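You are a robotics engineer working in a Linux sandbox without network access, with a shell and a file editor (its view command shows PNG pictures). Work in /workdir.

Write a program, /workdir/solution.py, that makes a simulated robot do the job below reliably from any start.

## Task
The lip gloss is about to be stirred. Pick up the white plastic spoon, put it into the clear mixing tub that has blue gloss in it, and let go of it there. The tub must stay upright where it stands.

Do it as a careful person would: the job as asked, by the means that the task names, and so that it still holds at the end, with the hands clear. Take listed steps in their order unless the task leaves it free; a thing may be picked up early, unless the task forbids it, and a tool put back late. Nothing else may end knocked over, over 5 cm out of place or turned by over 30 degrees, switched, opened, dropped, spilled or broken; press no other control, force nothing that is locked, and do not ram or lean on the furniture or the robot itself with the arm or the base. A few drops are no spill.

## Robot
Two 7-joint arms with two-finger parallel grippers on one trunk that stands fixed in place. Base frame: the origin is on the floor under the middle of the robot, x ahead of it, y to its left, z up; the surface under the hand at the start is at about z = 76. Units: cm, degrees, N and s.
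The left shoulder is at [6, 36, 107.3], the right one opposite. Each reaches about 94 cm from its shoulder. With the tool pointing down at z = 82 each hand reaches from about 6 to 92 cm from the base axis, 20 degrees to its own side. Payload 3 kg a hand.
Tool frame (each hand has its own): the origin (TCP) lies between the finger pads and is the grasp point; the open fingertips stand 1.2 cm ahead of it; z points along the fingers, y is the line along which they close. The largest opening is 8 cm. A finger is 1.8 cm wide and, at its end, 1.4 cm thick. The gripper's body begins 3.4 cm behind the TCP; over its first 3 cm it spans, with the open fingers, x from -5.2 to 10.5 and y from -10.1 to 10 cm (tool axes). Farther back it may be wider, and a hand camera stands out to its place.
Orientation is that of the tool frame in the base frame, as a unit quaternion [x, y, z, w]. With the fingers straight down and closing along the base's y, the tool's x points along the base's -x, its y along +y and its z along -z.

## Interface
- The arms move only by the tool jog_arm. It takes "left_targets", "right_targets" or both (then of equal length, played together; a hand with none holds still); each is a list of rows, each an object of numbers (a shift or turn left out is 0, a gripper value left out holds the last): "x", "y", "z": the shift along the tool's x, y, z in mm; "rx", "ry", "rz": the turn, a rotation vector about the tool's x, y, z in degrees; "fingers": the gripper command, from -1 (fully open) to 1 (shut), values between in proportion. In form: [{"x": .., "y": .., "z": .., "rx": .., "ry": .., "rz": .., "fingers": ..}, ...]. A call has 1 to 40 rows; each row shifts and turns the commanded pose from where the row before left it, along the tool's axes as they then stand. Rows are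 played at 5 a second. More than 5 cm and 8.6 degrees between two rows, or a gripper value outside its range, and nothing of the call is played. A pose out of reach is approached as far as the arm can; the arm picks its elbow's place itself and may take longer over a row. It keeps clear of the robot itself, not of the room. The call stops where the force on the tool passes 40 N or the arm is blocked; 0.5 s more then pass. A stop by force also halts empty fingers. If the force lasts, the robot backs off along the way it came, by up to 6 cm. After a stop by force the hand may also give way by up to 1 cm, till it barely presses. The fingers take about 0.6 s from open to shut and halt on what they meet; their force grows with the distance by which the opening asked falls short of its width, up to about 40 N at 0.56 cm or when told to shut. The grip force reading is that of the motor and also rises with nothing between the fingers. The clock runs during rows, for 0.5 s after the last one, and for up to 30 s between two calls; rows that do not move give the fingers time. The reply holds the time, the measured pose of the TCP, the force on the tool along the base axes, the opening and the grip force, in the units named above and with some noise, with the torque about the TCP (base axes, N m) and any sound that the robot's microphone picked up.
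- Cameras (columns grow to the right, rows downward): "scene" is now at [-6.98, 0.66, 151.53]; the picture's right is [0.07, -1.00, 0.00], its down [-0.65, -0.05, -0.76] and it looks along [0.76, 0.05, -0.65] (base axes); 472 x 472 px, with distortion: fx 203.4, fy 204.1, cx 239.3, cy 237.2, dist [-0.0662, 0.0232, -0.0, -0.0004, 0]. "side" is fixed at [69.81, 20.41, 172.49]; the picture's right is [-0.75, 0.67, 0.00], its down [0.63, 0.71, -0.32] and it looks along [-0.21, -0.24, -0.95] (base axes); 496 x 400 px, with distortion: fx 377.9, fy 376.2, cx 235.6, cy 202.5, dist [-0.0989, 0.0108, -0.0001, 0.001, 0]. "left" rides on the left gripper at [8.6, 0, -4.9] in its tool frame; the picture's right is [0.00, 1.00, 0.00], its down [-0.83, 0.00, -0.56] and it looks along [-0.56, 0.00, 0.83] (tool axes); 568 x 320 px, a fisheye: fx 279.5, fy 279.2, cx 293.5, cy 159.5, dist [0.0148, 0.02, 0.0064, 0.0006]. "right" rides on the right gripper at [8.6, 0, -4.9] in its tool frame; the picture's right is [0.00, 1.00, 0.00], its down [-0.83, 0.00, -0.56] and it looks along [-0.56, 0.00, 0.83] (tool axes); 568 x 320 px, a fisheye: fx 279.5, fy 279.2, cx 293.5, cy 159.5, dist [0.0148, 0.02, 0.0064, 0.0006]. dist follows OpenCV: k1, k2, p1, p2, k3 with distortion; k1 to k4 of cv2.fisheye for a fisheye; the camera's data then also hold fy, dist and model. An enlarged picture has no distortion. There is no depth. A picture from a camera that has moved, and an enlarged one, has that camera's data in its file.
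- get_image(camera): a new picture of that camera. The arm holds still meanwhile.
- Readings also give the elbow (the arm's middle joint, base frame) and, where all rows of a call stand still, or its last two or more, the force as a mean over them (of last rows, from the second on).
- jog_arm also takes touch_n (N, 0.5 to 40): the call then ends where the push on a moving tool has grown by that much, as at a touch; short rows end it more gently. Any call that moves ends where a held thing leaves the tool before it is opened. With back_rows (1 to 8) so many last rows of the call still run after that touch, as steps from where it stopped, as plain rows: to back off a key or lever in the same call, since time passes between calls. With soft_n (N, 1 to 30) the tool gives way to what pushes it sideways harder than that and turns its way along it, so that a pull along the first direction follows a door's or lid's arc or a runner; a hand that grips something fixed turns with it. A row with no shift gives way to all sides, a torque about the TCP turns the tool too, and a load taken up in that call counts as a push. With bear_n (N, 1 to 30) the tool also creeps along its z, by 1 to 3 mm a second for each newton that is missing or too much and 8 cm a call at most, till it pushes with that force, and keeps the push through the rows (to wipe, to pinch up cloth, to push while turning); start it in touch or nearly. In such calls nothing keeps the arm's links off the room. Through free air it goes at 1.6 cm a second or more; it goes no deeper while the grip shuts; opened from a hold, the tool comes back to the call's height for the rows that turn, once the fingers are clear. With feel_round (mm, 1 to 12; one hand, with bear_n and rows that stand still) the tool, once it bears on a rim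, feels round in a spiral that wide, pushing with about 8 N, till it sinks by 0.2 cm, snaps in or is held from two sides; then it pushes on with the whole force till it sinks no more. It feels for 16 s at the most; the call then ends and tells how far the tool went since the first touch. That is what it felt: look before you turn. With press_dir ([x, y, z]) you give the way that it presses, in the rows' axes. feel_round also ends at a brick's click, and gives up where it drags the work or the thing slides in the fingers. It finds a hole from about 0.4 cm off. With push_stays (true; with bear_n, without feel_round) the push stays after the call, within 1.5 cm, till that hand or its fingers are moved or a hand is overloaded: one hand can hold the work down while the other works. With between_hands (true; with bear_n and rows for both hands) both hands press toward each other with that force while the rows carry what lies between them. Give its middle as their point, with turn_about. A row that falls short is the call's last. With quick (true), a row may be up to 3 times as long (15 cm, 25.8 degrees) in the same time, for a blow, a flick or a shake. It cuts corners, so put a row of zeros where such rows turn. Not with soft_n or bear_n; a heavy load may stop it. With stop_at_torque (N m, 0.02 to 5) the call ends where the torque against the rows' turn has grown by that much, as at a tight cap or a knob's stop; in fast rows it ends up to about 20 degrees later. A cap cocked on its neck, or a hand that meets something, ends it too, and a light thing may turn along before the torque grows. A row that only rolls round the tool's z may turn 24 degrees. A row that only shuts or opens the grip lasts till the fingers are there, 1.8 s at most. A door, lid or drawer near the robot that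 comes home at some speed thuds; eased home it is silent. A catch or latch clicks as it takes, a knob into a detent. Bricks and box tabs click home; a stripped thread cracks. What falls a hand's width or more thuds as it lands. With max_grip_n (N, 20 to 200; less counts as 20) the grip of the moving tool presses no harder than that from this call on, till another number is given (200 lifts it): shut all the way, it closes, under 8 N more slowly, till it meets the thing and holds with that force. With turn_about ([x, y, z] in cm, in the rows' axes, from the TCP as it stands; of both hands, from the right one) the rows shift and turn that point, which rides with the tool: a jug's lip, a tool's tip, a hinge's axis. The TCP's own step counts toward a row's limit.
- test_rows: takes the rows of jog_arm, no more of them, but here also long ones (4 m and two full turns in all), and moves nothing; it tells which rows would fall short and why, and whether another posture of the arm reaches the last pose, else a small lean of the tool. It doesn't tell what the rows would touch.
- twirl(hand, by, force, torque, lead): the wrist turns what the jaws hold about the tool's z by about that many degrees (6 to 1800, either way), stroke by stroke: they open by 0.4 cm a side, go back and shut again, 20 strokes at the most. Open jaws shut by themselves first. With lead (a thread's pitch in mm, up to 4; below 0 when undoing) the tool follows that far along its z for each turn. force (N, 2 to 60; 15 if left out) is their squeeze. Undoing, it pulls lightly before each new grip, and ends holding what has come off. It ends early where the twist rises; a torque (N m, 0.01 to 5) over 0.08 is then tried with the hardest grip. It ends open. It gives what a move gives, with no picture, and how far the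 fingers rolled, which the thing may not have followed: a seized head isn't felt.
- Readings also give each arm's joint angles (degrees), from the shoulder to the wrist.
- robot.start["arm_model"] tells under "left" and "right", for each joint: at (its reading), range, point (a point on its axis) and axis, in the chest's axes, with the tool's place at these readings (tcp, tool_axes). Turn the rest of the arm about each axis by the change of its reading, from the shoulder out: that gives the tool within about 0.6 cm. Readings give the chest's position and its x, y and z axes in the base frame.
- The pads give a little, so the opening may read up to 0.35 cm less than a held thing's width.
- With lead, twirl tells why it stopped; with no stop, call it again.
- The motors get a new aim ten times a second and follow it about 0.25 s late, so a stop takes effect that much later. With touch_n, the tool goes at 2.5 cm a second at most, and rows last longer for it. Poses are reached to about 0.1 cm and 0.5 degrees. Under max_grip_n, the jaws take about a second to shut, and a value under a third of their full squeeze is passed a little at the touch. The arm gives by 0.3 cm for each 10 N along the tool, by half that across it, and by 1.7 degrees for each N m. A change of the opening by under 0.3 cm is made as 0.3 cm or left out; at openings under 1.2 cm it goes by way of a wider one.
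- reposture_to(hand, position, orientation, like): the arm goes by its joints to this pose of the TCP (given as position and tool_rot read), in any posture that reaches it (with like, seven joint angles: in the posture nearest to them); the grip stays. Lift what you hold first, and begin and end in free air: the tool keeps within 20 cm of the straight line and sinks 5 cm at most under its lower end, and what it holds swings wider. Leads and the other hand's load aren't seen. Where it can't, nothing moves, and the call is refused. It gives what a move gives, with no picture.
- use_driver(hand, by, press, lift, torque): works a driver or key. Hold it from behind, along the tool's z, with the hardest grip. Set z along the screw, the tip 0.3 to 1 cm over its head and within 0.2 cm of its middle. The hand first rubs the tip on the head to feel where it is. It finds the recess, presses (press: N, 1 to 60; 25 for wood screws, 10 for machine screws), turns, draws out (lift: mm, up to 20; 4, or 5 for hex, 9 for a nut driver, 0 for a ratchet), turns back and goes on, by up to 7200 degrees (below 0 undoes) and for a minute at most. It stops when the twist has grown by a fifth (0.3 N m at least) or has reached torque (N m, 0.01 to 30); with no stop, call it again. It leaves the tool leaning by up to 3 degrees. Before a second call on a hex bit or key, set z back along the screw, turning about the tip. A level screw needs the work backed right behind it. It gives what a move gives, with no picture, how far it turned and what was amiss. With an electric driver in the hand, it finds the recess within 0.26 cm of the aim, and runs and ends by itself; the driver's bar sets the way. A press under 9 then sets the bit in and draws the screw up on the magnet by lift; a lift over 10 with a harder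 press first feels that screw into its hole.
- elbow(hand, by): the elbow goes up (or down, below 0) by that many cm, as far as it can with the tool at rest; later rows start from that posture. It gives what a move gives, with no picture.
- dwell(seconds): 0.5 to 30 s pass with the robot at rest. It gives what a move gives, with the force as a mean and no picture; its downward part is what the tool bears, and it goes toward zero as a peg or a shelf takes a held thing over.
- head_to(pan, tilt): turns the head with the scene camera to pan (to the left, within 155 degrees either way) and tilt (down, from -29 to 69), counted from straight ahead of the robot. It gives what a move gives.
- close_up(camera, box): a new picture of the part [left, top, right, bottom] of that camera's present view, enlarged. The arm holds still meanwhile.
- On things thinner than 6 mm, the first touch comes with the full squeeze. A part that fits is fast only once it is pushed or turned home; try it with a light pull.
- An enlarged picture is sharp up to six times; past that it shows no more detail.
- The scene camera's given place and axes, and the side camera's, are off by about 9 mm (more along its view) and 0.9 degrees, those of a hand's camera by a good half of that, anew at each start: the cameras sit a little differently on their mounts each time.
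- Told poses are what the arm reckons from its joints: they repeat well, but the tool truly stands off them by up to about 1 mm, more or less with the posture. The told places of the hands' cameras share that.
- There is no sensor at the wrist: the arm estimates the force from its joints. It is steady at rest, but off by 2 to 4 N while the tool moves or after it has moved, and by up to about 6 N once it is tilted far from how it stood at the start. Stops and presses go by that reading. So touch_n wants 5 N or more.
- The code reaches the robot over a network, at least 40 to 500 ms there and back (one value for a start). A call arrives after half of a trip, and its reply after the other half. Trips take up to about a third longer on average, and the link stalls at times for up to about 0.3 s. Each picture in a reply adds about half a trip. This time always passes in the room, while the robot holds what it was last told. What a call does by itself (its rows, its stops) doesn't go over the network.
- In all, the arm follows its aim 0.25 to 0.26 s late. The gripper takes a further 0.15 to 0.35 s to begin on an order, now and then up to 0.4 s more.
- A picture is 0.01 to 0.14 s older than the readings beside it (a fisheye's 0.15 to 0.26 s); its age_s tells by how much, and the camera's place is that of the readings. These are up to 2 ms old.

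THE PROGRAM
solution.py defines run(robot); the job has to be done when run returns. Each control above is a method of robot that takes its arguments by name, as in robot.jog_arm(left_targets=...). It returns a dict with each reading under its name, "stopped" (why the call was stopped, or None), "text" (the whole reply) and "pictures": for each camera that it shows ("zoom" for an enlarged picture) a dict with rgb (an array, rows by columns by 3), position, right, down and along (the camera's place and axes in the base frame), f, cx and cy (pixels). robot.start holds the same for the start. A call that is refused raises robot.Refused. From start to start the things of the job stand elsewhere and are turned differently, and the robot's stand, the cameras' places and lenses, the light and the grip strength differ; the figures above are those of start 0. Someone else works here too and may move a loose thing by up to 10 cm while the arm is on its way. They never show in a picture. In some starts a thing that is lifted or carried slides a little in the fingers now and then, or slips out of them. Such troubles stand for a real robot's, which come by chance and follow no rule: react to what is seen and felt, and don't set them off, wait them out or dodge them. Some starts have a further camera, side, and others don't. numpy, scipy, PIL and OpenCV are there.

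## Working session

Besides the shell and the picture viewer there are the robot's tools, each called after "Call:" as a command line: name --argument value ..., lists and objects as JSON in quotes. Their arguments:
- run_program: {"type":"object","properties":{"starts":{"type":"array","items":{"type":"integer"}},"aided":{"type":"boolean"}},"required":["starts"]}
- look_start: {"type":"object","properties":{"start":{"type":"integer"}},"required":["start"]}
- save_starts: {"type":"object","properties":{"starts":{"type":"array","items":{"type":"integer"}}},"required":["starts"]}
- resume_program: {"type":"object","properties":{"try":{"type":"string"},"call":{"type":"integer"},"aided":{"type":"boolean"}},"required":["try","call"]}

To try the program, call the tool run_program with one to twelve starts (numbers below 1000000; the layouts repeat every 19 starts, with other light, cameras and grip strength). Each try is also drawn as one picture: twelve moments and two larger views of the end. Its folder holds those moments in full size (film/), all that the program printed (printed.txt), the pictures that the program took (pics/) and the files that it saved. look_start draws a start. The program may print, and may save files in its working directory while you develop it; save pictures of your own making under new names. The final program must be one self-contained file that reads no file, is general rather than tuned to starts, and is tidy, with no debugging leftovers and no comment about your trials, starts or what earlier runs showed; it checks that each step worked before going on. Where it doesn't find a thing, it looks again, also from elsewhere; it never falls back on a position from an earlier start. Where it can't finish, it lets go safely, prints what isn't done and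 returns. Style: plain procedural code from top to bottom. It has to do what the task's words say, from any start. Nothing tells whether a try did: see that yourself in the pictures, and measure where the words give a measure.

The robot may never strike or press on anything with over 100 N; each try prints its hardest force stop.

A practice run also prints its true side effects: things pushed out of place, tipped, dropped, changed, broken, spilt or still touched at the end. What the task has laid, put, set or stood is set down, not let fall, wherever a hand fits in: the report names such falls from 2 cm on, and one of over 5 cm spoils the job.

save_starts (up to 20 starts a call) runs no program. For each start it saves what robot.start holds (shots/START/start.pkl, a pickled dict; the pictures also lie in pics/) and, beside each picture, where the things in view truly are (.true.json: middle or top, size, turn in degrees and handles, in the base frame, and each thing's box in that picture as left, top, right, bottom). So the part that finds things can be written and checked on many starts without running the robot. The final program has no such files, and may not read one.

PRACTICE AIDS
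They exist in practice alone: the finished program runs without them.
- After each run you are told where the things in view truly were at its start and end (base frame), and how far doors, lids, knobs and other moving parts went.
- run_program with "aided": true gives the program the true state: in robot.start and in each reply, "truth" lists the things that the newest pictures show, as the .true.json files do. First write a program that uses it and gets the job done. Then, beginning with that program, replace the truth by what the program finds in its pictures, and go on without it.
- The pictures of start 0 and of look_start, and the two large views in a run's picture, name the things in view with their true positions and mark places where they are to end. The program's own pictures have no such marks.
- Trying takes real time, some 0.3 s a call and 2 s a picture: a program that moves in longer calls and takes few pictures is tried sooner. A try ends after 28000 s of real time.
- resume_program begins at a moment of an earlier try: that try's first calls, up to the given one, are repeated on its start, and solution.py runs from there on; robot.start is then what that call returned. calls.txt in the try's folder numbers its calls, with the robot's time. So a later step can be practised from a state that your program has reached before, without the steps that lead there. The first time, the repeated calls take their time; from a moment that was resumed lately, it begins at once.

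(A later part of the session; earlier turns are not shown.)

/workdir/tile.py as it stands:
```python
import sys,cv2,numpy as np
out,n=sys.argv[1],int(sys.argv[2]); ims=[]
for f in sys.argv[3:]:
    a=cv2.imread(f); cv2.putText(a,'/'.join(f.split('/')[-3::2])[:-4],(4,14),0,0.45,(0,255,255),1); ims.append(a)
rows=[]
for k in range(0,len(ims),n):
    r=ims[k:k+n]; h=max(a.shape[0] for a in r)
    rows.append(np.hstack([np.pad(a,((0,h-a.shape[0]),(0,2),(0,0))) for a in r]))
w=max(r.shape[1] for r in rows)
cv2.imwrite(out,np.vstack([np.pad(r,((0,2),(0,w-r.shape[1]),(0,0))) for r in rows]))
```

Call:
run_program --starts '[0,5,6]' --aided true

```text
start 0: the program ran to its end; ended at 50 s after 44 calls; force stops 0; side effects: none; picture: runs/004_start0/film.png
truly, at the start (base frame, cm): plastic spoon middle [50.7, -24.6, 76.2], turned 46.0 degrees; mixing tub middle [76.0, 20.0, 79.9], turned -76.0 degrees; pigment pouch middle [71.1, -23.1, 76.3], turned -86.0 degrees; pigment pouch middle [70.8, -33.8, 76.3], turned -93.0 degrees; red pouch zip middle [75.2, -22.8, 76.3], turned to -0.0 degrees (shut 0.0, open 70.0); filler lever middle [93.9, -35.1, 97.9], turned to -0.0 degrees (shut 0.0, open 50.0); kitchen scale tare button middle [67.4, 55.5, 77.9], slid to -0.0 (shut 0.0, open 0.2); blue pouch zip middle [76.7, 9.1, 76.8], turned to -0.0 degrees (shut 0.0, open 70.0); purple pouch zip middle [75.0, -34.0, 76.3], turned to -0.0 degrees (shut 0.0, open 70.0); pigment pouch middle [73.9, 6.0, 76.8], turned -42.0 degrees; work towel middle [82.8, 15.0, 76.3], its own corners [[63.8, 45.1, 76.3], [63.8, -14.9, 76.3], [101.9, -15.0, 76.3], [101.8, 45.0, 76.3]], 100% lying open
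truly, at the end (base frame, cm): plastic spoon middle [51.3, -8.1, 76.2], turned -43.0 degrees; mixing tub middle [76.0, 20.0, 79.9], turned -76.0 degrees; alcohol spray trigger middle [66.9, -68.5, 94.0], turned to -0.0 degrees (shut 0.0, open 20.0)
truly, parts that move: red pouch zip turns from 0 (shut) to 70 (open) degrees: -0 at the start, -0 to -0 on the way, -0 at the end; filler lever turns from 0 (shut) to 50 (open) degrees: -0 at the start, -0 to -0 on the way, -0 at the end; kitchen scale tare button slides from 0 (shut) to 2 (open) mm: -0 at the start, -0 to -0 on the way, -0 at the end; blue pouch zip turns from 0 (shut) to 70 (open) degrees: -0 at the start, -0 to -0 on the way, -0 at the end; purple pouch zip turns from 0 (shut) to 70 (open) degrees: -0 at the start, -0 to -0 on the way, -0 at the end; alcohol spray trigger turns from 0 (shut) to 20 (open) degrees: -0 at the start, -0 to -0 on the way, -0 at the end
06 0.1 stop=None F[0.9, 0.5, 2.0] o0.78 g40.0 q[ 40  60  24  68 -25  57 112] | spoon [50.7, -24.6, 80.0] y46.0 t4 tool [-2.4  -0.02  1.18] tub [76.0, 20.0, 79.9] -76.0
23.4 left [ 49.1 -26.3  90. ] y46 t0 err 0.08 0.1 stop=None F[0.5, 0.1, 1.7] o0.78 g40.3 q[ 39  52  25  69 -22  64 111] | spoon [50.7, -24.6, 88.8] y46.0 t4 tool [-2.34  0.01  1.23] tub [76.0, 20.0, 79.9] -76.0
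26.7 left [51.4 -5.3 90.9] y-53 t0 err 30.37 140.1 stop=stopped in row 13 (left hand): the held thing left the tool; the commanded pose is now the measured one F[1.4, 0.2, 2.0] o0.0 g30.5 q[ -2  32  48 111 -31  50  10] | spoon [51.3, -8.1, 76.2] y-43.0 t9 tool [-2.21 -1.74 14.71] tub [76.0, 20.0, 79.9] -76.0
    ['heard: thud', 'stopped in row 13 (left hand): the held thing left the tool; the commanded pose is now the measured one']
31.4 left [75.  20.3 93.7] y-193 t39 err 0.07 0.3 stop=None F[0.0, -0.5, -0.2] o0.0 g31.5 q[ -32   40   44  108  -84   16 -119] | spoon [51.3, -8.1, 76.2] y-43.0 t9 tool [-24.    32.97   3.09] tub [76.0, 20.0, 79.9] -76.0
33.0 left [79.8 19.1 92.8] y-193 t39 err 0.06 0.4 stop=None F[0.1, 0.1, 1.4] o0.0 g31.3 q[ -28   48   44   97  -80   19 -126] | spoon [51.3, -8.1, 76.2] y-43.0 t9 tool [-27.56  32.75  -0.83] tub [76.0, 20.0, 79.9] -76.0
35.2 left [79.9 19.1 86.8] y-193 t39 err 0.09 0.4 stop=None F[0.1, -0.2, 1.9] o0.0 g32.1 q[ -24   54   39   93  -89   17 -119] | spoon [51.3, -8.1, 76.2] y-43.0 t9 tool [-23.48  33.06  -5.57] tub [76.0, 20.0, 79.9] -76.0
37.4 left [79.9 19.1 83.7] y-193 t39 err 0.09 0.3 stop=None F[0.5, -0.9, 1.7] o0.0 g31.0 q[ -22   57   37   90  -93   16 -116] | spoon [51.3, -8.1, 76.2] y-43.0 t9 tool [-21.88  32.79  -7.77] tub [76.0, 20.0, 79.9] -76.0
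39.3 grip 2.6 o2.6 g0.0 F[0.2, -0.7, 1.2] None spoon [51.3, -8.1, 76.2] y-43.0 t9 tool [-21.83  32.81  -7.78] tub [76.0, 20.0, 79.9] -76.0
41.7 left [75.  20.2 95.7] y-193 t39 err 0.13 0.2 stop=None F[-1.4, -1.4, -0.2] o2.6 g0.0 q[ -34   38   47  108  -80   16 -123] | spoon [51.3, -8.1, 76.2] y-43.0 t9 tool [-25.35  32.83   4.68] tub [76.0, 20.0, 79.9] -76.0
43.7 left [ 54.6  24.8 104. ] y-193 t0 err 0.08 0.4 stop=None F[0.9, 0.8, 2.8] o2.6 g0.1 q[ -86   29  105  129  -32   63 -156] | spoon [51.3, -8.1, 76.2] y-43.0 t9 tool [ 3.93 32.96 27.67] tub [76.0, 20.0, 79.9] -76.0
49.9 left [ 38.   42.  112.2] y0 t0 err 0.21 0.2 stop=None F[-0.8, -0.3, -0.9] o2.6 g0.1 q[-137   59  140  147  -34   86   23] | spoon [51.3, -8.1, 76.2] y-43.0 t9 tool [-13.24 -50.19  35.88] tub [76.0, 20.0, 79.9] -76.0

start 5: the program ran to its end; ended at 70 s after 65 calls; force stops 0; side effects: none; picture: runs/004_start5/film.png
truly, at the start (base frame, cm): plastic spoon middle [58.5, -32.3, 76.2], turned -76.0 degrees; mixing tub middle [86.0, 10.0, 79.9], turned -76.0 degrees
truly, at the end (base frame, cm): plastic spoon middle [63.9, 12.1, 76.2], turned -129.0 degrees; mixing tub middle [86.0, 10.0, 79.9], turned -76.0 degrees
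truly, parts that move: red pouch zip turns from 0 (shut) to 70 (open) degrees: -0 at the start, -0 to -0 on the way, -0 at the end; purple pouch zip turns from 0 (shut) to 70 (open) degrees: -0 at the start, -0 to -0 on the way, -0 at the end; blue pouch zip turns from 0 (shut) to 70 (open) degrees: -0 at the start, -0 to -0 on the way, -0 at the end; kitchen scale tare button slides from 0 (shut) to 2 (open) mm: -0 at the start, -0 to -0 on the way, -0 at the end
r 0.07 0.3 stop=None F[0.0, -2.1, -0.7] o0.74 g41.2 q[ 28  40   8 102  -8  39  41] | spoon [62.2, -1.9, 80.1] y2.0 t9 tool [-2.37 -0.01  1.15] tub [86.0, 10.0, 79.9] -76.0
45.5 left [59.8 -2.1 90. ] y1 t0 err 0.15 0.6 stop=None F[2.4, -2.0, -0.4] o0.74 g40.3 q[ 27  31   9 102  -6  48  40] | spoon [62.2, -2.1, 88.9] y1.0 t8 tool [-2.38 -0.04  1.1 ] tub [86.0, 10.0, 79.9] -76.0
49.6 left [63.5 11.4 91.4] y-139 t0 err 5.70 58.9 stop=stopped in row 18 (left hand): the held thing left the tool; the commanded pose is now the measured one F[1.4, -3.1, 0.1] o0.0 g30.0 q[  -6   28   31  110  -19   48 -104] | spoon [63.9, 12.1, 76.2] y-129.0 t9 tool [ 0.76 -0.31 15.17] tub [86.0, 10.0, 79.9] -76.0
    ['stopped in row 18 (left hand): the held thing left the tool; the commanded pose is now the measured one']
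52.2 left [85.  10.3 93.7] y-198 t39 err 0.05 0.2 stop=None F[-0.4, -1.1, -0.3] o0.0 g30.2 q[  -5   52   28   80  -51   18 -148] | spoon [63.9, 12.1, 76.2] y-129.0 t9 tool [-27.09   4.83   0.56] tub [86.0, 10.0, 79.9] -76.0
53.6 left [89.8  8.8 92.8] y-198 t39 err 0.05 0.1 stop=None F[1.5, -1.9, -1.3] o0.0 g29.8 q[  -1   64   31   60  -47   26 -157] | spoon [63.9, 12.1, 76.2] y-129.0 t9 tool [-30.38   4.79  -3.17] tub [86.0, 10.0, 79.9] -76.0
55.7 left [89.8  8.8 86.8] y-198 t39 err 0.04 0.2 stop=None F[1.5, -3.9, 0.9] o0.0 g30.3 q[   1   70   28   56  -48   22 -156] | spoon [63.9, 12.1, 76.2] y-129.0 t9 tool [-26.57   4.84  -7.91] tub [86.0, 10.0, 79.9] -76.0
57.7 left [89.8  8.7 83.7] y-198 t39 err 0.10 0.1 stop=None F[1.1, -2.7, 1.2] o0.0 g30.1 q[   2   74   27   53  -48   21 -156] | spoon [63.9, 12.1, 76.2] y-129.0 t9 tool [-24.66   4.8  -10.27] tub [86.0, 10.0, 79.9] -76.0
59.5 grip 2.6 o2.61 g0.1 F[1.4, -2.6, 1.2] None spoon [63.9, 12.1, 76.2] y-129.0 t9 tool [-24.67   4.75 -10.31] tub [86.0, 10.0, 79.9] -76.0
61.9 left [85.1 10.4 95.8] y-198 t39 err 0.08 0.5 stop=None F[-0.2, 0.0, -1.6] o2.61 g0.1 q[  -6   50   30   80  -49   20 -151] | spoon [63.9, 12.1, 76.2] y-129.0 t9 tool [-28.37   5.05   2.35] tub [86.0, 10.0, 79.9] -76.0
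63.7 left [ 65.   16.8 103.9] y-198 t1 err 0.10 0.6 stop=None F[0.4, -0.8, -0.6] o2.61 g0.0 q[ -28   21   52  105  -18   62 -168] | spoon [63.9, 12.1, 76.2] y-129.0 t9 tool [ 0.13  4.81 27.73] tub [86.0, 10.0, 79.9] -76.0
69.8 left [ 38.   41.8 112.4] y0 t0 err 0.40 0.5 stop=None F[2.8, -2.1, 0.6] o2.61 g0.1 q[-57 -54  36 147  28  82 -38] | spoon [63.9, 12.1, 76.2] y-129.0 t9 tool [-25.9  -29.8   36.05] tub [86.0, 10.0, 79.9] -76.0

start 6: the program ran to its end; ended at 71 s after 45 calls; force stops 0; side effects: none; picture: runs/004_start6/film.png
truly, at the start (base frame, cm): plastic spoon middle [57.9, 21.6, 76.2], turned 98.0 degrees; mixing tub middle [81.0, 25.0, 79.9], turned -76.0 degrees
truly, at the end (base frame, cm): plastic spoon middle [58.3, 18.8, 76.2], turned 98.0 degrees; mixing tub middle [81.0, 25.0, 79.9], turned -76.0 degrees
truly, parts that move: alcohol spray trigger turns from 0 (shut) to 20 (open) degrees: -0 at the start, -0 to -0 on the way, -0 at the end; blue pouch zip turns from 0 (shut) to 70 (open) degrees: -0 at the start, -0 to -0 on the way, -0 at the end; red pouch zip turns from 0 (shut) to 70 (open) degrees: -0 at the start, -0 to -0 on the way, -0 at the end; kitchen scale tare button slides from 0 (shut) to 2 (open) mm: -0 at the start, -0 to -0 on the way, -0 at the end
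 19.3 81.2] y98 t-0 err 0.06 0.5 stop=None F[0.5, -0.7, 0.0] o0.82 g22.1 q[ 31  26 -12 127  11  28 108] | spoon [57.8, 21.6, 80.1] y98.0 t5 tool [-2.32  0.05  1.15] tub [81.0, 25.0, 79.9] -76.0
31.1 left [58.3 19.3 90. ] y98 t-0 err 0.08 0.2 stop=stopped in row 3 (left hand): the held thing left the tool; the commanded pose is now the measured one F[0.5, -1.2, -0.7] o0.0 g17.2 q[ 33  15 -15 127   6  38 111] | spoon [58.3, 18.8, 76.2] y98.0 t9 tool [ 0.55  0.06 13.79] tub [81.0, 25.0, 79.9] -76.0
    ['stopped in row 3 (left hand): the held thing left the tool; the commanded pose is now the measured one']
41.0 left [59.2 28.2 92.2] y-188 t0 err 0.21 0.3 stop=None F[0.3, -0.5, 0.0] o0.0 g17.0 q[  -7   11   15  129   -4   40 -177] | spoon [58.3, 18.8, 76.2] y98.0 t9 tool [ 0.5   9.41 16.04] tub [81.0, 25.0, 79.9] -76.0
44.3 left [79.9 25.1 93.8] y-188 t39 err 0.06 0.5 stop=None F[-0.6, -1.3, 0.5] o0.0 g17.4 q[   4   34    2  107  -17    0 -165] | spoon [58.3, 18.8, 76.2] y98.0 t9 tool [-26.97   9.41   0.76] tub [81.0, 25.0, 79.9] -76.0
47.2 left [85.  24.5 92.9] y-188 t39 err 0.10 0.3 stop=None F[-0.2, 0.0, 1.9] o0.0 g17.5 q[   2   42    6   93  -17    6 -168] | spoon [58.3, 18.8, 76.2] y98.0 t9 tool [-30.37   9.48  -2.99] tub [81.0, 25.0, 79.9] -76.0
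50.2 left [84.9 24.4 86.8] y-189 t39 err 0.03 0.4 stop=None F[0.0, -0.4, 2.0] o0.0 g17.2 q[   4   49    3   91  -19    0 -165] | spoon [58.3, 18.8, 76.2] y98.0 t9 tool [-26.43   9.49  -8.01] tub [81.0, 25.0, 79.9] -76.0
53.0 left [85.  24.4 83.7] y-189 t39 err 0.10 0.4 stop=None F[0.3, -0.6, 2.8] o0.0 g17.0 q[   5   53    2   90  -15   -2 -168] | spoon [58.3, 18.8, 76.2] y98.0 t9 tool [-24.48   9.49 -10.4 ] tub [81.0, 25.0, 79.9] -76.0
56.3 grip 2.6 o2.58 g0.0 F[1.3, -0.8, 1.6] None spoon [58.3, 18.8, 76.2] y98.0 t9 tool [-24.63   9.3  -10.24] tub [81.0, 25.0, 79.9] -76.0
59.5 left [79.9 25.1 95.7] y-189 t39 err 0.14 0.2 stop=None F[3.2, -0.8, 1.8] o2.58 g0.0 q[   1   32    6  107  -17    2 -166] | spoon [58.3, 18.8, 76.2] y98.0 t9 tool [-28.15   9.44   2.24] tub [81.0, 25.0, 79.9] -76.0
62.3 left [ 59.3  28.2 104.1] y-188 t0 err 0.10 0.4 stop=None F[0.2, -2.4, 1.4] o2.58 g0.0 q[  -8    0   17  123    0   56 -180] | spoon [58.3, 18.8, 76.2] y98.0 t9 tool [ 0.22  9.5  27.88] tub [81.0, 25.0, 79.9] -76.0
69.0 left [ 38.   42.1 112.1] y0 t0 err 0.11 0.3 stop=None F[1.8, -1.2, -0.5] o2.58 g0.2 q[-36 -46  20 149  15  75 -25] | spoon [58.3, 18.8, 76.2] y98.0 t9 tool [-20.31 -23.16  35.94] tub [81.0, 25.0, 79.9] -76.0
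```

```bash
cd /workdir; for s in 0 5 6; do echo == $s; cut -c1-260 runs/004_start$s/printed.txt | sed 's/ tub .*//' | head -32; done; ls runs/004_start0/pics/*.png | tr '\n' ' '
```

```text
== 0
2.0 right [ 38.  -42.1 112. ] y0 t-0 err 0.07 0.3 stop=None F[0.4, 0.7, 1.2] o8.01 g0.0 q[ -1 -43  -8 150  -6  73  -5] | spoon [50.7, -24.6, 76.2] y46.0 t4 tool [-12.55  17.4   35.88]
4.0 left [ 37.9  42.  112. ] y-0 t-0 err 0.06 0.3 stop=None F[0.3, -0.3, 2.1] o8.01 g0.0 q[ -3 -43  -7 150  -5  73  -6] | spoon [50.7, -24.6, 76.2] y46.0 t4 tool [-12.75 -66.5   35.96]
10.3 left [ 49.1 -26.3  96. ] y46 t-0 err 0.08 0.2 stop=None F[1.0, 1.1, 0.9] o3.17 g0.2 q[ 38  48  27  66 -22  70 111] | spoon [50.7, -24.6, 76.2] y46.0 t4 tool [-2.270e+00  1.000e-02  1.976e+01]
11.5 left [ 49.  -26.3  90. ] y46 t0 err 0.08 0.3 stop=None F[-1.3, -1.3, 2.0] o3.17 g0.0 q[ 39  52  26  69 -22  64 111] | spoon [50.7, -24.6, 76.2] y46.0 t4 tool [-2.48 -0.13 13.82]
12.7 left [ 49.1 -26.4  84.1] y46 t0 err 0.10 0.1 stop=None F[0.5, 0.6, 3.0] o3.17 g0.1 q[ 39  58  26  69 -25  59 113] | spoon [50.7, -24.6, 76.2] y46.0 t4 tool [-2.4   0.08  7.87]
14.2 left [ 49.  -26.3  78.4] y46 t0 err 0.05 0.1 stop=None F[0.5, 0.9, 1.8] o3.17 g0.0 q[ 40  63  24  67 -26  55 113] | spoon [50.7, -24.6, 76.2] y46.0 t4 tool [-2.43 -0.01  2.16]
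18.1 left [ 49.  -26.3  77.2] y46 t-0 err 1.04 0.1 stop=stopped in row 15 (left hand): the force on the tool changed by as much as was asked; the commanded pose now lies on the row's line, as far along as the tool got F[0.1, 0.4, 1.1] o3.17 g0.1 q[ 40  64  23 
    ["stopped in row 15 (left hand): the force on the tool changed by as much as was asked; the commanded pose now lies on the row's line, as far along as the tool got"]
18.9 left [ 49.  -26.3  77.5] y46 t0 err 0.04 0.1 stop=None F[0.6, 0.7, 0.8] o3.17 g0.0 q[ 40  64  23  66 -26  54 113] | spoon [50.7, -24.6, 76.2] y46.0 t4 tool [-2.4   0.01  1.26]
20.5 grip 0 o0.78 g39.9 F[0.6, 0.7, 0.8] None spoon [50.7, -24.6, 76.3] y46.0 t4 tool [-2.41  0.    1.16]
22.1 left [ 49.  -26.3  81.2] y46 t-0 err 0.06 0.1 stop=None F[0.9, 0.5, 2.0] o0.78 g40.0 q[ 40  60  24  68 -25  57 112] | spoon [50.7, -24.6, 80.0] y46.0 t4 tool [-2.4  -0.02  1.18]
23.4 left [ 49.1 -26.3  90. ] y46 t0 err 0.08 0.1 stop=None F[0.5, 0.1, 1.7] o0.78 g40.3 q[ 39  52  25  69 -22  64 111] | spoon [50.7, -24.6, 88.8] y46.0 t4 tool [-2.34  0.01  1.23]
26.7 left [51.4 -5.3 90.9] y-53 t0 err 30.37 140.1 stop=stopped in row 13 (left hand): the held thing left the tool; the commanded pose is now the measured one F[1.4, 0.2, 2.0] o0.0 g30.5 q[ -2  32  48 111 -31  50  10] | spoon [51.3, -8.1, 76.2] y-43.0 t9 tool
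    ['heard: thud', 'stopped in row 13 (left hand): the held thing left the tool; the commanded pose is now the measured one']
31.4 left [75.  20.3 93.7] y-193 t39 err 0.07 0.3 stop=None F[0.0, -0.5, -0.2] o0.0 g31.5 q[ -32   40   44  108  -84   16 -119] | spoon [51.3, -8.1, 76.2] y-43.0 t9 tool [-24.    32.97   3.09]
33.0 left [79.8 19.1 92.8] y-193 t39 err 0.06 0.4 stop=None F[0.1, 0.1, 1.4] o0.0 g31.3 q[ -28   48   44   97  -80   19 -126] | spoon [51.3, -8.1, 76.2] y-43.0 t9 tool [-27.56  32.75  -0.83]
35.2 left [79.9 19.1 86.8] y-193 t39 err 0.09 0.4 stop=None F[0.1, -0.2, 1.9] o0.0 g32.1 q[ -24   54   39   93  -89   17 -119] | spoon [51.3, -8.1, 76.2] y-43.0 t9 tool [-23.48  33.06  -5.57]
37.4 left [79.9 19.1 83.7] y-193 t39 err 0.09 0.3 stop=None F[0.5, -0.9, 1.7] o0.0 g31.0 q[ -22   57   37   90  -93   16 -116] | spoon [51.3, -8.1, 76.2] y-43.0 t9 tool [-21.88  32.79  -7.77]
39.3 grip 2.6 o2.6 g0.0 F[0.2, -0.7, 1.2] None spoon [51.3, -8.1, 76.2] y-43.0 t9 tool [-21.83  32.81  -7.78]
41.7 left [75.  20.2 95.7] y-193 t39 err 0.13 0.2 stop=None F[-1.4, -1.4, -0.2] o2.6 g0.0 q[ -34   38   47  108  -80   16 -123] | spoon [51.3, -8.1, 76.2] y-43.0 t9 tool [-25.35  32.83   4.68]
43.7 left [ 54.6  24.8 104. ] y-193 t0 err 0.08 0.4 stop=None F[0.9, 0.8, 2.8] o2.6 g0.1 q[ -86   29  105  129  -32   63 -156] | spoon [51.3, -8.1, 76.2] y-43.0 t9 tool [ 3.93 32.96 27.67]
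49.9 left [ 38.   42.  112.2] y0 t0 err 0.21 0.2 stop=None F[-0.8, -0.3, -0.9] o2.6 g0.1 q[-137   59  140  147  -34   86   23] | spoon [51.3, -8.1, 76.2] y-43.0 t9 tool [-13.24 -50.19  35.88]
== 5
1.7 right [ 38.  -42.  111.9] y0 t-0 err 0.07 0.2 stop=None F[0.2, 0.0, -0.2] o8.0 g0.0 q[ -2 -43  -7 150  -5  73  -6] | spoon [58.5, -32.3, 76.2] y-76.0 t4 tool [-20.41   9.65  35.8 ]
4.1 left [ 38.  42. 112.] y-0 t-0 err 0.05 0.2 stop=None F[1.6, -1.8, -1.4] o8.0 g0.0 q[  6 -44 -14 150 -10  74  -2] | spoon [58.5, -32.3, 76.2] y-76.0 t4 tool [-20.59 -74.19  35.94]
8.2 right [ 57.9 -30.   96. ] y-76 t0 err 0.05 0.4 stop=None F[-0.2, -1.8, 1.0] o3.16 g0.0 q[ -6   4  13 131  -1  45  84] | spoon [58.5, -32.3, 76.2] y-76.0 t4 tool [-2.42  0.05 19.82]
9.2 right [ 57.9 -30.   90. ] y-76 t0 err 0.02 0.3 stop=None F[0.0, -1.4, 1.0] o3.16 g0.0 q[ -5  11  12 133  -4  36  85] | spoon [58.5, -32.3, 76.2] y-76.0 t4 tool [-2.44 -0.04 13.8 ]
10.3 right [ 58.  -30.1  83.9] y-76 t0 err 0.15 0.3 stop=None F[-0.2, -0.4, 0.3] o3.16 g0.1 q[ -4  19  10 133  -7  28  87] | spoon [58.5, -32.3, 76.2] y-76.0 t4 tool [-2.3  -0.06  7.7 ]
11.5 right [ 57.8 -30.   78.5] y-76 t0 err 0.10 0.2 stop=None F[-0.4, -0.5, 0.2] o3.16 g0.0 q[ -2  27   7 132  -9  22  89] | spoon [58.5, -32.3, 76.2] y-76.0 t4 tool [-2.44  0.08  2.26]
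15.5 right [ 57.9 -30.   77.2] y-76 t0 err 1.01 0.2 stop=stopped in row 16 (right hand): the force on the tool changed by as much as was asked; the commanded pose now lies on the row's line, as far along as the tool got F[0.7, -0.6, 0.3] o3.16 g0.0 q[ -1  29  
    ["stopped in row 16 (right hand): the force on the tool changed by as much as was asked; the commanded pose now lies on the row's line, as far along as the tool got"]
16.2 right [ 57.9 -30.   77.4] y-76 t0 err 0.02 0.3 stop=None F[0.3, -1.2, -0.3] o3.16 g0.1 q[ -2  29   7 131 -10  21  89] | spoon [58.5, -32.3, 76.2] y-76.0 t4 tool [-2.39  0.03  1.22]
17.8 grip 0 o0.78 g40.4 F[0.2, -1.2, -0.2] None spoon [58.5, -32.3, 76.3] y-75.0 t5 tool [-2.39  0.03  1.12]
19.2 right [ 57.8 -30.   81.2] y-76 t-0 err 0.07 0.3 stop=None F[1.2, -0.8, -1.2] o0.78 g40.5 q[ -2  23   8 133  -8  25  88] | spoon [58.4, -32.3, 80.1] y-76.0 t5 tool [-2.41  0.03  1.11]
21.9 right [60.  -2.  81.1] y-0 t0 err 0.13 0.3 stop=None F[0.6, -0.7, -0.7] o0.78 g40.9 q[ 10  40  24 106 -24  40  48] | spoon [62.2, -2.0, 79.9] y0.0 t4 tool [-2.18  0.04  1.19]
23.3 right [60.  -1.9 77.6] y0 t0 err 0.12 0.4 stop=None F[0.9, -0.5, -0.2] o0.78 g41.5 q[ 11  44  22 104 -26  37  48] | spoon [62.2, -1.9, 76.4] y1.0 t4 tool [-2.19  0.    1.2 ]
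24.9 grip 3 o2.96 g0.0 F[0.8, -0.9, 0.0] None spoon [62.2, -1.9, 76.2] y1.0 t9 tool [-2.18 -0.01  1.38]
26.4 right [60.  -2.  96.2] y-0 t-0 err 0.06 0.5 stop=None F[0.4, -1.5, -0.2] o2.96 g0.0 q[  4  25  31 105 -15  54  42] | spoon [62.2, -1.9, 76.2] y1.0 t9 tool [-2.16  0.08 20.03]
29.7 right [ 38.2 -42.  112.3] y0 t0 err 0.35 0.5 stop=None F[1.1, -1.4, -0.1] o2.96 g0.1 q[-16 -42   4 149   3  73 -14] | spoon [62.2, -1.9, 76.2] y1.0 t9 tool [-24.34  40.17  35.72]
33.0 left [59.8 -1.9 96. ] y1 t-0 err 0.09 0.2 stop=None F[2.4, -0.4, 2.4] o3.24 g0.1 q[ 26  26  10 100  -5  54  40] | spoon [62.2, -1.9, 76.2] y1.0 t9 tool [-2.39 -0.05 19.79]
34.0 left [59.9 -2.  90. ] y1 t0 err 0.11 0.3 stop=None F[0.7, -0.4, 1.7] o3.24 g0.0 q[ 27  31   9 102  -6  48  40] | spoon [62.2, -1.9, 76.2] y1.0 t9 tool [-2.36  0.09 13.83]
35.2 left [59.8 -1.9 83.9] y1 t-0 err 0.13 0.1 stop=None F[0.4, -0.4, -0.7] o3.24 g0.1 q[ 28  37   8 102  -7  42  41] | spoon [62.2, -1.9, 76.2] y1.0 t9 tool [-2.37 -0.09  7.7 ]
36.5 left [59.8 -2.  78.5] y1 t-0 err 0.09 0.1 stop=None F[1.0, -2.2, 0.4] o3.24 g0.1 q[ 28  43   7 100  -8  37  42] | spoon [62.2, -1.9, 76.2] y1.0 t9 tool [-2.39  0.03  2.28]
40.5 left [59.8 -2.  77.2] y1 t-0 err 1.00 0.1 stop=stopped in row 17 (left hand): the force on the tool changed by as much as was asked; the commanded pose now lies on the row's line, as far along as the tool got F[1.4, -2.7, 0.9] o3.24 g0.0 q[ 28  44   7 100
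    ["stopped in row 17 (left hand): the force on the tool changed by as much as was asked; the commanded pose now lies on the row's line, as far along as the tool got"]
41.2 left [59.8 -2.  77.4] y1 t-0 err 0.03 0.3 stop=None F[1.8, -1.6, 1.4] o3.24 g0.0 q[ 28  44   7 100  -8  36  41] | spoon [62.2, -1.9, 76.2] y1.0 t9 tool [-2.37  0.03  1.2 ]
42.8 grip 0 o0.74 g40.6 F[1.8, -1.5, 1.3] None spoon [62.2, -2.0, 76.3] y1.0 t9 tool [-2.38 -0.07  1.1 ]
44.2 left [59.8 -1.9 81.2] y1 t-0 err 0.07 0.3 stop=None F[0.0, -2.1, -0.7] o0.74 g41.2 q[ 28  40   8 102  -8  39  41] | spoon [62.2, -1.9, 80.1] y2.0 t9 tool [-2.37 -0.01  1.15]
45.5 left [59.8 -2.1 90. ] y1 t0 err 0.15 0.6 stop=None F[2.4, -2.0, -0.4] o0.74 g40.3 q[ 27  31   9 102  -6  48  40] | spoon [62.2, -2.1, 88.9] y1.0 t8 tool [-2.38 -0.04  1.1 ]
49.6 left [63.5 11.4 91.4] y-139 t0 err 5.70 58.9 stop=stopped in row 18 (left hand): the held thing left the tool; the commanded pose is now the measured one F[1.4, -3.1, 0.1] o0.0 g30.0 q[  -6   28   31  110  -19   48 -104] | spoon [63.9, 12.1, 76.2] y-129.0
    ['stopped in row 18 (left hand): the held thing left the tool; the commanded pose is now the measured one']
52.2 left [85.  10.3 93.7] y-198 t39 err 0.05 0.2 stop=None F[-0.4, -1.1, -0.3] o0.0 g30.2 q[  -5   52   28   80  -51   18 -148] | spoon [63.9, 12.1, 76.2] y-129.0 t9 tool [-27.09   4.83   0.56]
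53.6 left [89.8  8.8 92.8] y-198 t39 err 0.05 0.1 stop=None F[1.5, -1.9, -1.3] o0.0 g29.8 q[  -1   64   31   60  -47   26 -157] | spoon [63.9, 12.1, 76.2] y-129.0 t9 tool [-30.38   4.79  -3.17]
55.7 left [89.8  8.8 86.8] y-198 t39 err 0.04 0.2 stop=None F[1.5, -3.9, 0.9] o0.0 g30.3 q[   1   70   28   56  -48   22 -156] | spoon [63.9, 12.1, 76.2] y-129.0 t9 tool [-26.57   4.84  -7.91]
57.7 left [89.8  8.7 83.7] y-198 t39 err 0.10 0.1 stop=None F[1.1, -2.7, 1.2] o0.0 g30.1 q[   2   74   27   53  -48   21 -156] | spoon [63.9, 12.1, 76.2] y-129.0 t9 tool [-24.66   4.8  -10.27]
== 6
2.8 right [ 37.9 -42.  112. ] y0 t-0 err 0.07 0.3 stop=None F[0.3, 0.9, 2.1] o7.99 g0.1 q[ 14 -46 -20 150 -14  75   3] | spoon [57.9, 21.6, 76.2] y98.0 t4 tool [-20.1   63.4   36.06]
4.1 left [ 38.  42. 112.] y-0 t-0 err 0.07 0.2 stop=None F[1.5, -1.3, -0.4] o7.99 g0.0 q[ -4 -43  -5 150  -4  73  -7] | spoon [57.9, 21.6, 76.2] y98.0 t4 tool [-19.78 -20.3   35.85]
11.8 left [58.2 19.3 96. ] y98 t-0 err 0.09 0.3 stop=None F[-0.1, 0.3, 0.9] o3.2 g0.0 q[ -2   9  20 126  -4  46 119] | spoon [57.9, 21.6, 76.2] y98.0 t4 tool [-2.23  0.   19.8 ]
13.9 left [58.2 19.1 90.1] y98 t0 err 0.16 0.4 stop=None F[0.0, -2.5, 1.0] o3.2 g0.0 q[  6  15  11 128  -4  38 119] | spoon [57.9, 21.6, 76.2] y98.0 t4 tool [-2.64 -0.02 13.85]
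16.1 left [58.2 19.2 84. ] y98 t-0 err 0.03 0.2 stop=None F[1.3, -1.9, 1.5] o3.2 g0.1 q[ 12  22   5 128  -4  31 119] | spoon [57.9, 21.6, 76.2] y98.0 t4 tool [-2.35  0.03  7.8 ]
18.3 left [58.3 19.3 78.4] y98 t-0 err 0.12 0.2 stop=None F[0.1, -1.9, 2.4] o3.2 g0.1 q[ 21  30  -3 126   3  24 114] | spoon [57.9, 21.6, 76.2] y98.0 t4 tool [-2.3   0.07  2.18]
23.4 left [58.2 19.3 77.2] y98 t-0 err 1.04 0.2 stop=stopped in row 17 (left hand): the force on the tool changed by as much as was asked; the commanded pose now lies on the row's line, as far along as the tool got F[0.8, -1.3, 0.5] o3.2 g0.1 q[ 29  32 -10 125
    ["stopped in row 17 (left hand): the force on the tool changed by as much as was asked; the commanded pose now lies on the row's line, as far along as the tool got"]
24.6 left [58.2 19.2 77.4] y98 t0 err 0.06 0.4 stop=None F[1.0, -1.2, 0.6] o3.2 g0.1 q[ 29  32 -10 126  13  24 106] | spoon [57.9, 21.6, 76.2] y98.0 t4 tool [-2.39  0.01  1.18]
26.5 grip 0 o0.82 g21.9 F[1.0, -1.1, 0.3] None spoon [57.9, 21.6, 76.3] y97.0 t4 tool [-2.39  0.02  1.08]
28.9 left [58.2 19.3 81.2] y98 t-0 err 0.06 0.5 stop=None F[0.5, -0.7, 0.0] o0.82 g22.1 q[ 31  26 -12 127  11  28 108] | spoon [57.8, 21.6, 80.1] y98.0 t5 tool [-2.32  0.05  1.15]
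31.1 left [58.3 19.3 90. ] y98 t-0 err 0.08 0.2 stop=stopped in row 3 (left hand): the held thing left the tool; the commanded pose is now the measured one F[0.5, -1.2, -0.7] o0.0 g17.2 q[ 33  15 -15 127   6  38 111] | spoon [58.3, 18.8, 76.2] y98.0 t9 tool [ 
    ['stopped in row 3 (left hand): the held thing left the tool; the commanded pose is now the measured one']
41.0 left [59.2 28.2 92.2] y-188 t0 err 0.21 0.3 stop=None F[0.3, -0.5, 0.0] o0.0 g17.0 q[  -7   11   15  129   -4   40 -177] | spoon [58.3, 18.8, 76.2] y98.0 t9 tool [ 0.5   9.41 16.04]
44.3 left [79.9 25.1 93.8] y-188 t39 err 0.06 0.5 stop=None F[-0.6, -1.3, 0.5] o0.0 g17.4 q[   4   34    2  107  -17    0 -165] | spoon [58.3, 18.8, 76.2] y98.0 t9 tool [-26.97   9.41   0.76]
47.2 left [85.  24.5 92.9] y-188 t39 err 0.10 0.3 stop=None F[-0.2, 0.0, 1.9] o0.0 g17.5 q[   2   42    6   93  -17    6 -168] | spoon [58.3, 18.8, 76.2] y98.0 t9 tool [-30.37   9.48  -2.99]
50.2 left [84.9 24.4 86.8] y-189 t39 err 0.03 0.4 stop=None F[0.0, -0.4, 2.0] o0.0 g17.2 q[   4   49    3   91  -19    0 -165] | spoon [58.3, 18.8, 76.2] y98.0 t9 tool [-26.43   9.49  -8.01]
53.0 left [85.  24.4 83.7] y-189 t39 err 0.10 0.4 stop=None F[0.3, -0.6, 2.8] o0.0 g17.0 q[   5   53    2   90  -15   -2 -168] | spoon [58.3, 18.8, 76.2] y98.0 t9 tool [-24.48   9.49 -10.4 ]
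56.3 grip 2.6 o2.58 g0.0 F[1.3, -0.8, 1.6] None spoon [58.3, 18.8, 76.2] y98.0 t9 tool [-24.63   9.3  -10.24]
59.5 left [79.9 25.1 95.7] y-189 t39 err 0.14 0.2 stop=None F[3.2, -0.8, 1.8] o2.58 g0.0 q[   1   32    6  107  -17    2 -166] | spoon [58.3, 18.8, 76.2] y98.0 t9 tool [-28.15   9.44   2.24]
62.3 left [ 59.3  28.2 104.1] y-188 t0 err 0.10 0.4 stop=None F[0.2, -2.4, 1.4] o2.58 g0.0 q[  -8    0   17  123    0   56 -180] | spoon [58.3, 18.8, 76.2] y98.0 t9 tool [ 0.22  9.5  27.88]
69.0 left [ 38.   42.1 112.1] y0 t0 err 0.11 0.3 stop=None F[1.8, -1.2, -0.5] o2.58 g0.2 q[-36 -46  20 149  15  75 -25] | spoon [58.3, 18.8, 76.2] y98.0 t9 tool [-20.31 -23.16  35.94]
runs/004_start0/pics/000_left.png runs/004_start0/pics/000_right.png runs/004_start0/pics/000_scene.png runs/004_start0/pics/000_side.png runs/004_start0/pics/005_scene.png runs/004_start0/pics/006_zoom.png runs/004_start0/pics/007_zoom.png runs/004_start0/pics/008_scene.png runs/004_start0/pics/010_left.png runs/004_start0/pics/013_left.png runs/004_start0/pics/015_left.png runs/004_start0/pics/017_left.png runs/004_start0/pics/022_left.png runs/004_start0/pics/024_left.png runs/004_start0/pics/027_left.png runs/004_start0/pics/029_left.png runs/004_start0/pics/032_left.png runs/004_start0/pics/033_scene.png runs/004_start0/pics/035_left.png runs/004_start0/pics/037_left.png runs/004_start0/pics/040_left.png runs/004_start0/pics/041_side.png runs/004_start0/pics/043_left.png runs/004_start0/pics/045_left.png runs/004_start0/pics/051_scene.png runs/004_start0/pics/052_zoom.png 
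```

```bash
cd /workdir; P=runs/004_start0/pics; python3 tile.py v/a.png 3 $P/0{10,13,15,17,22,24,27,32,35,37,40,45}_left.png;  python3 tile.py v/b.png 3 $P/005_scene.png $P/00[67]_zoom.png $P/033_scene.png $P/041_side.png $P/051_scene.png
```

```text
(no output)
```

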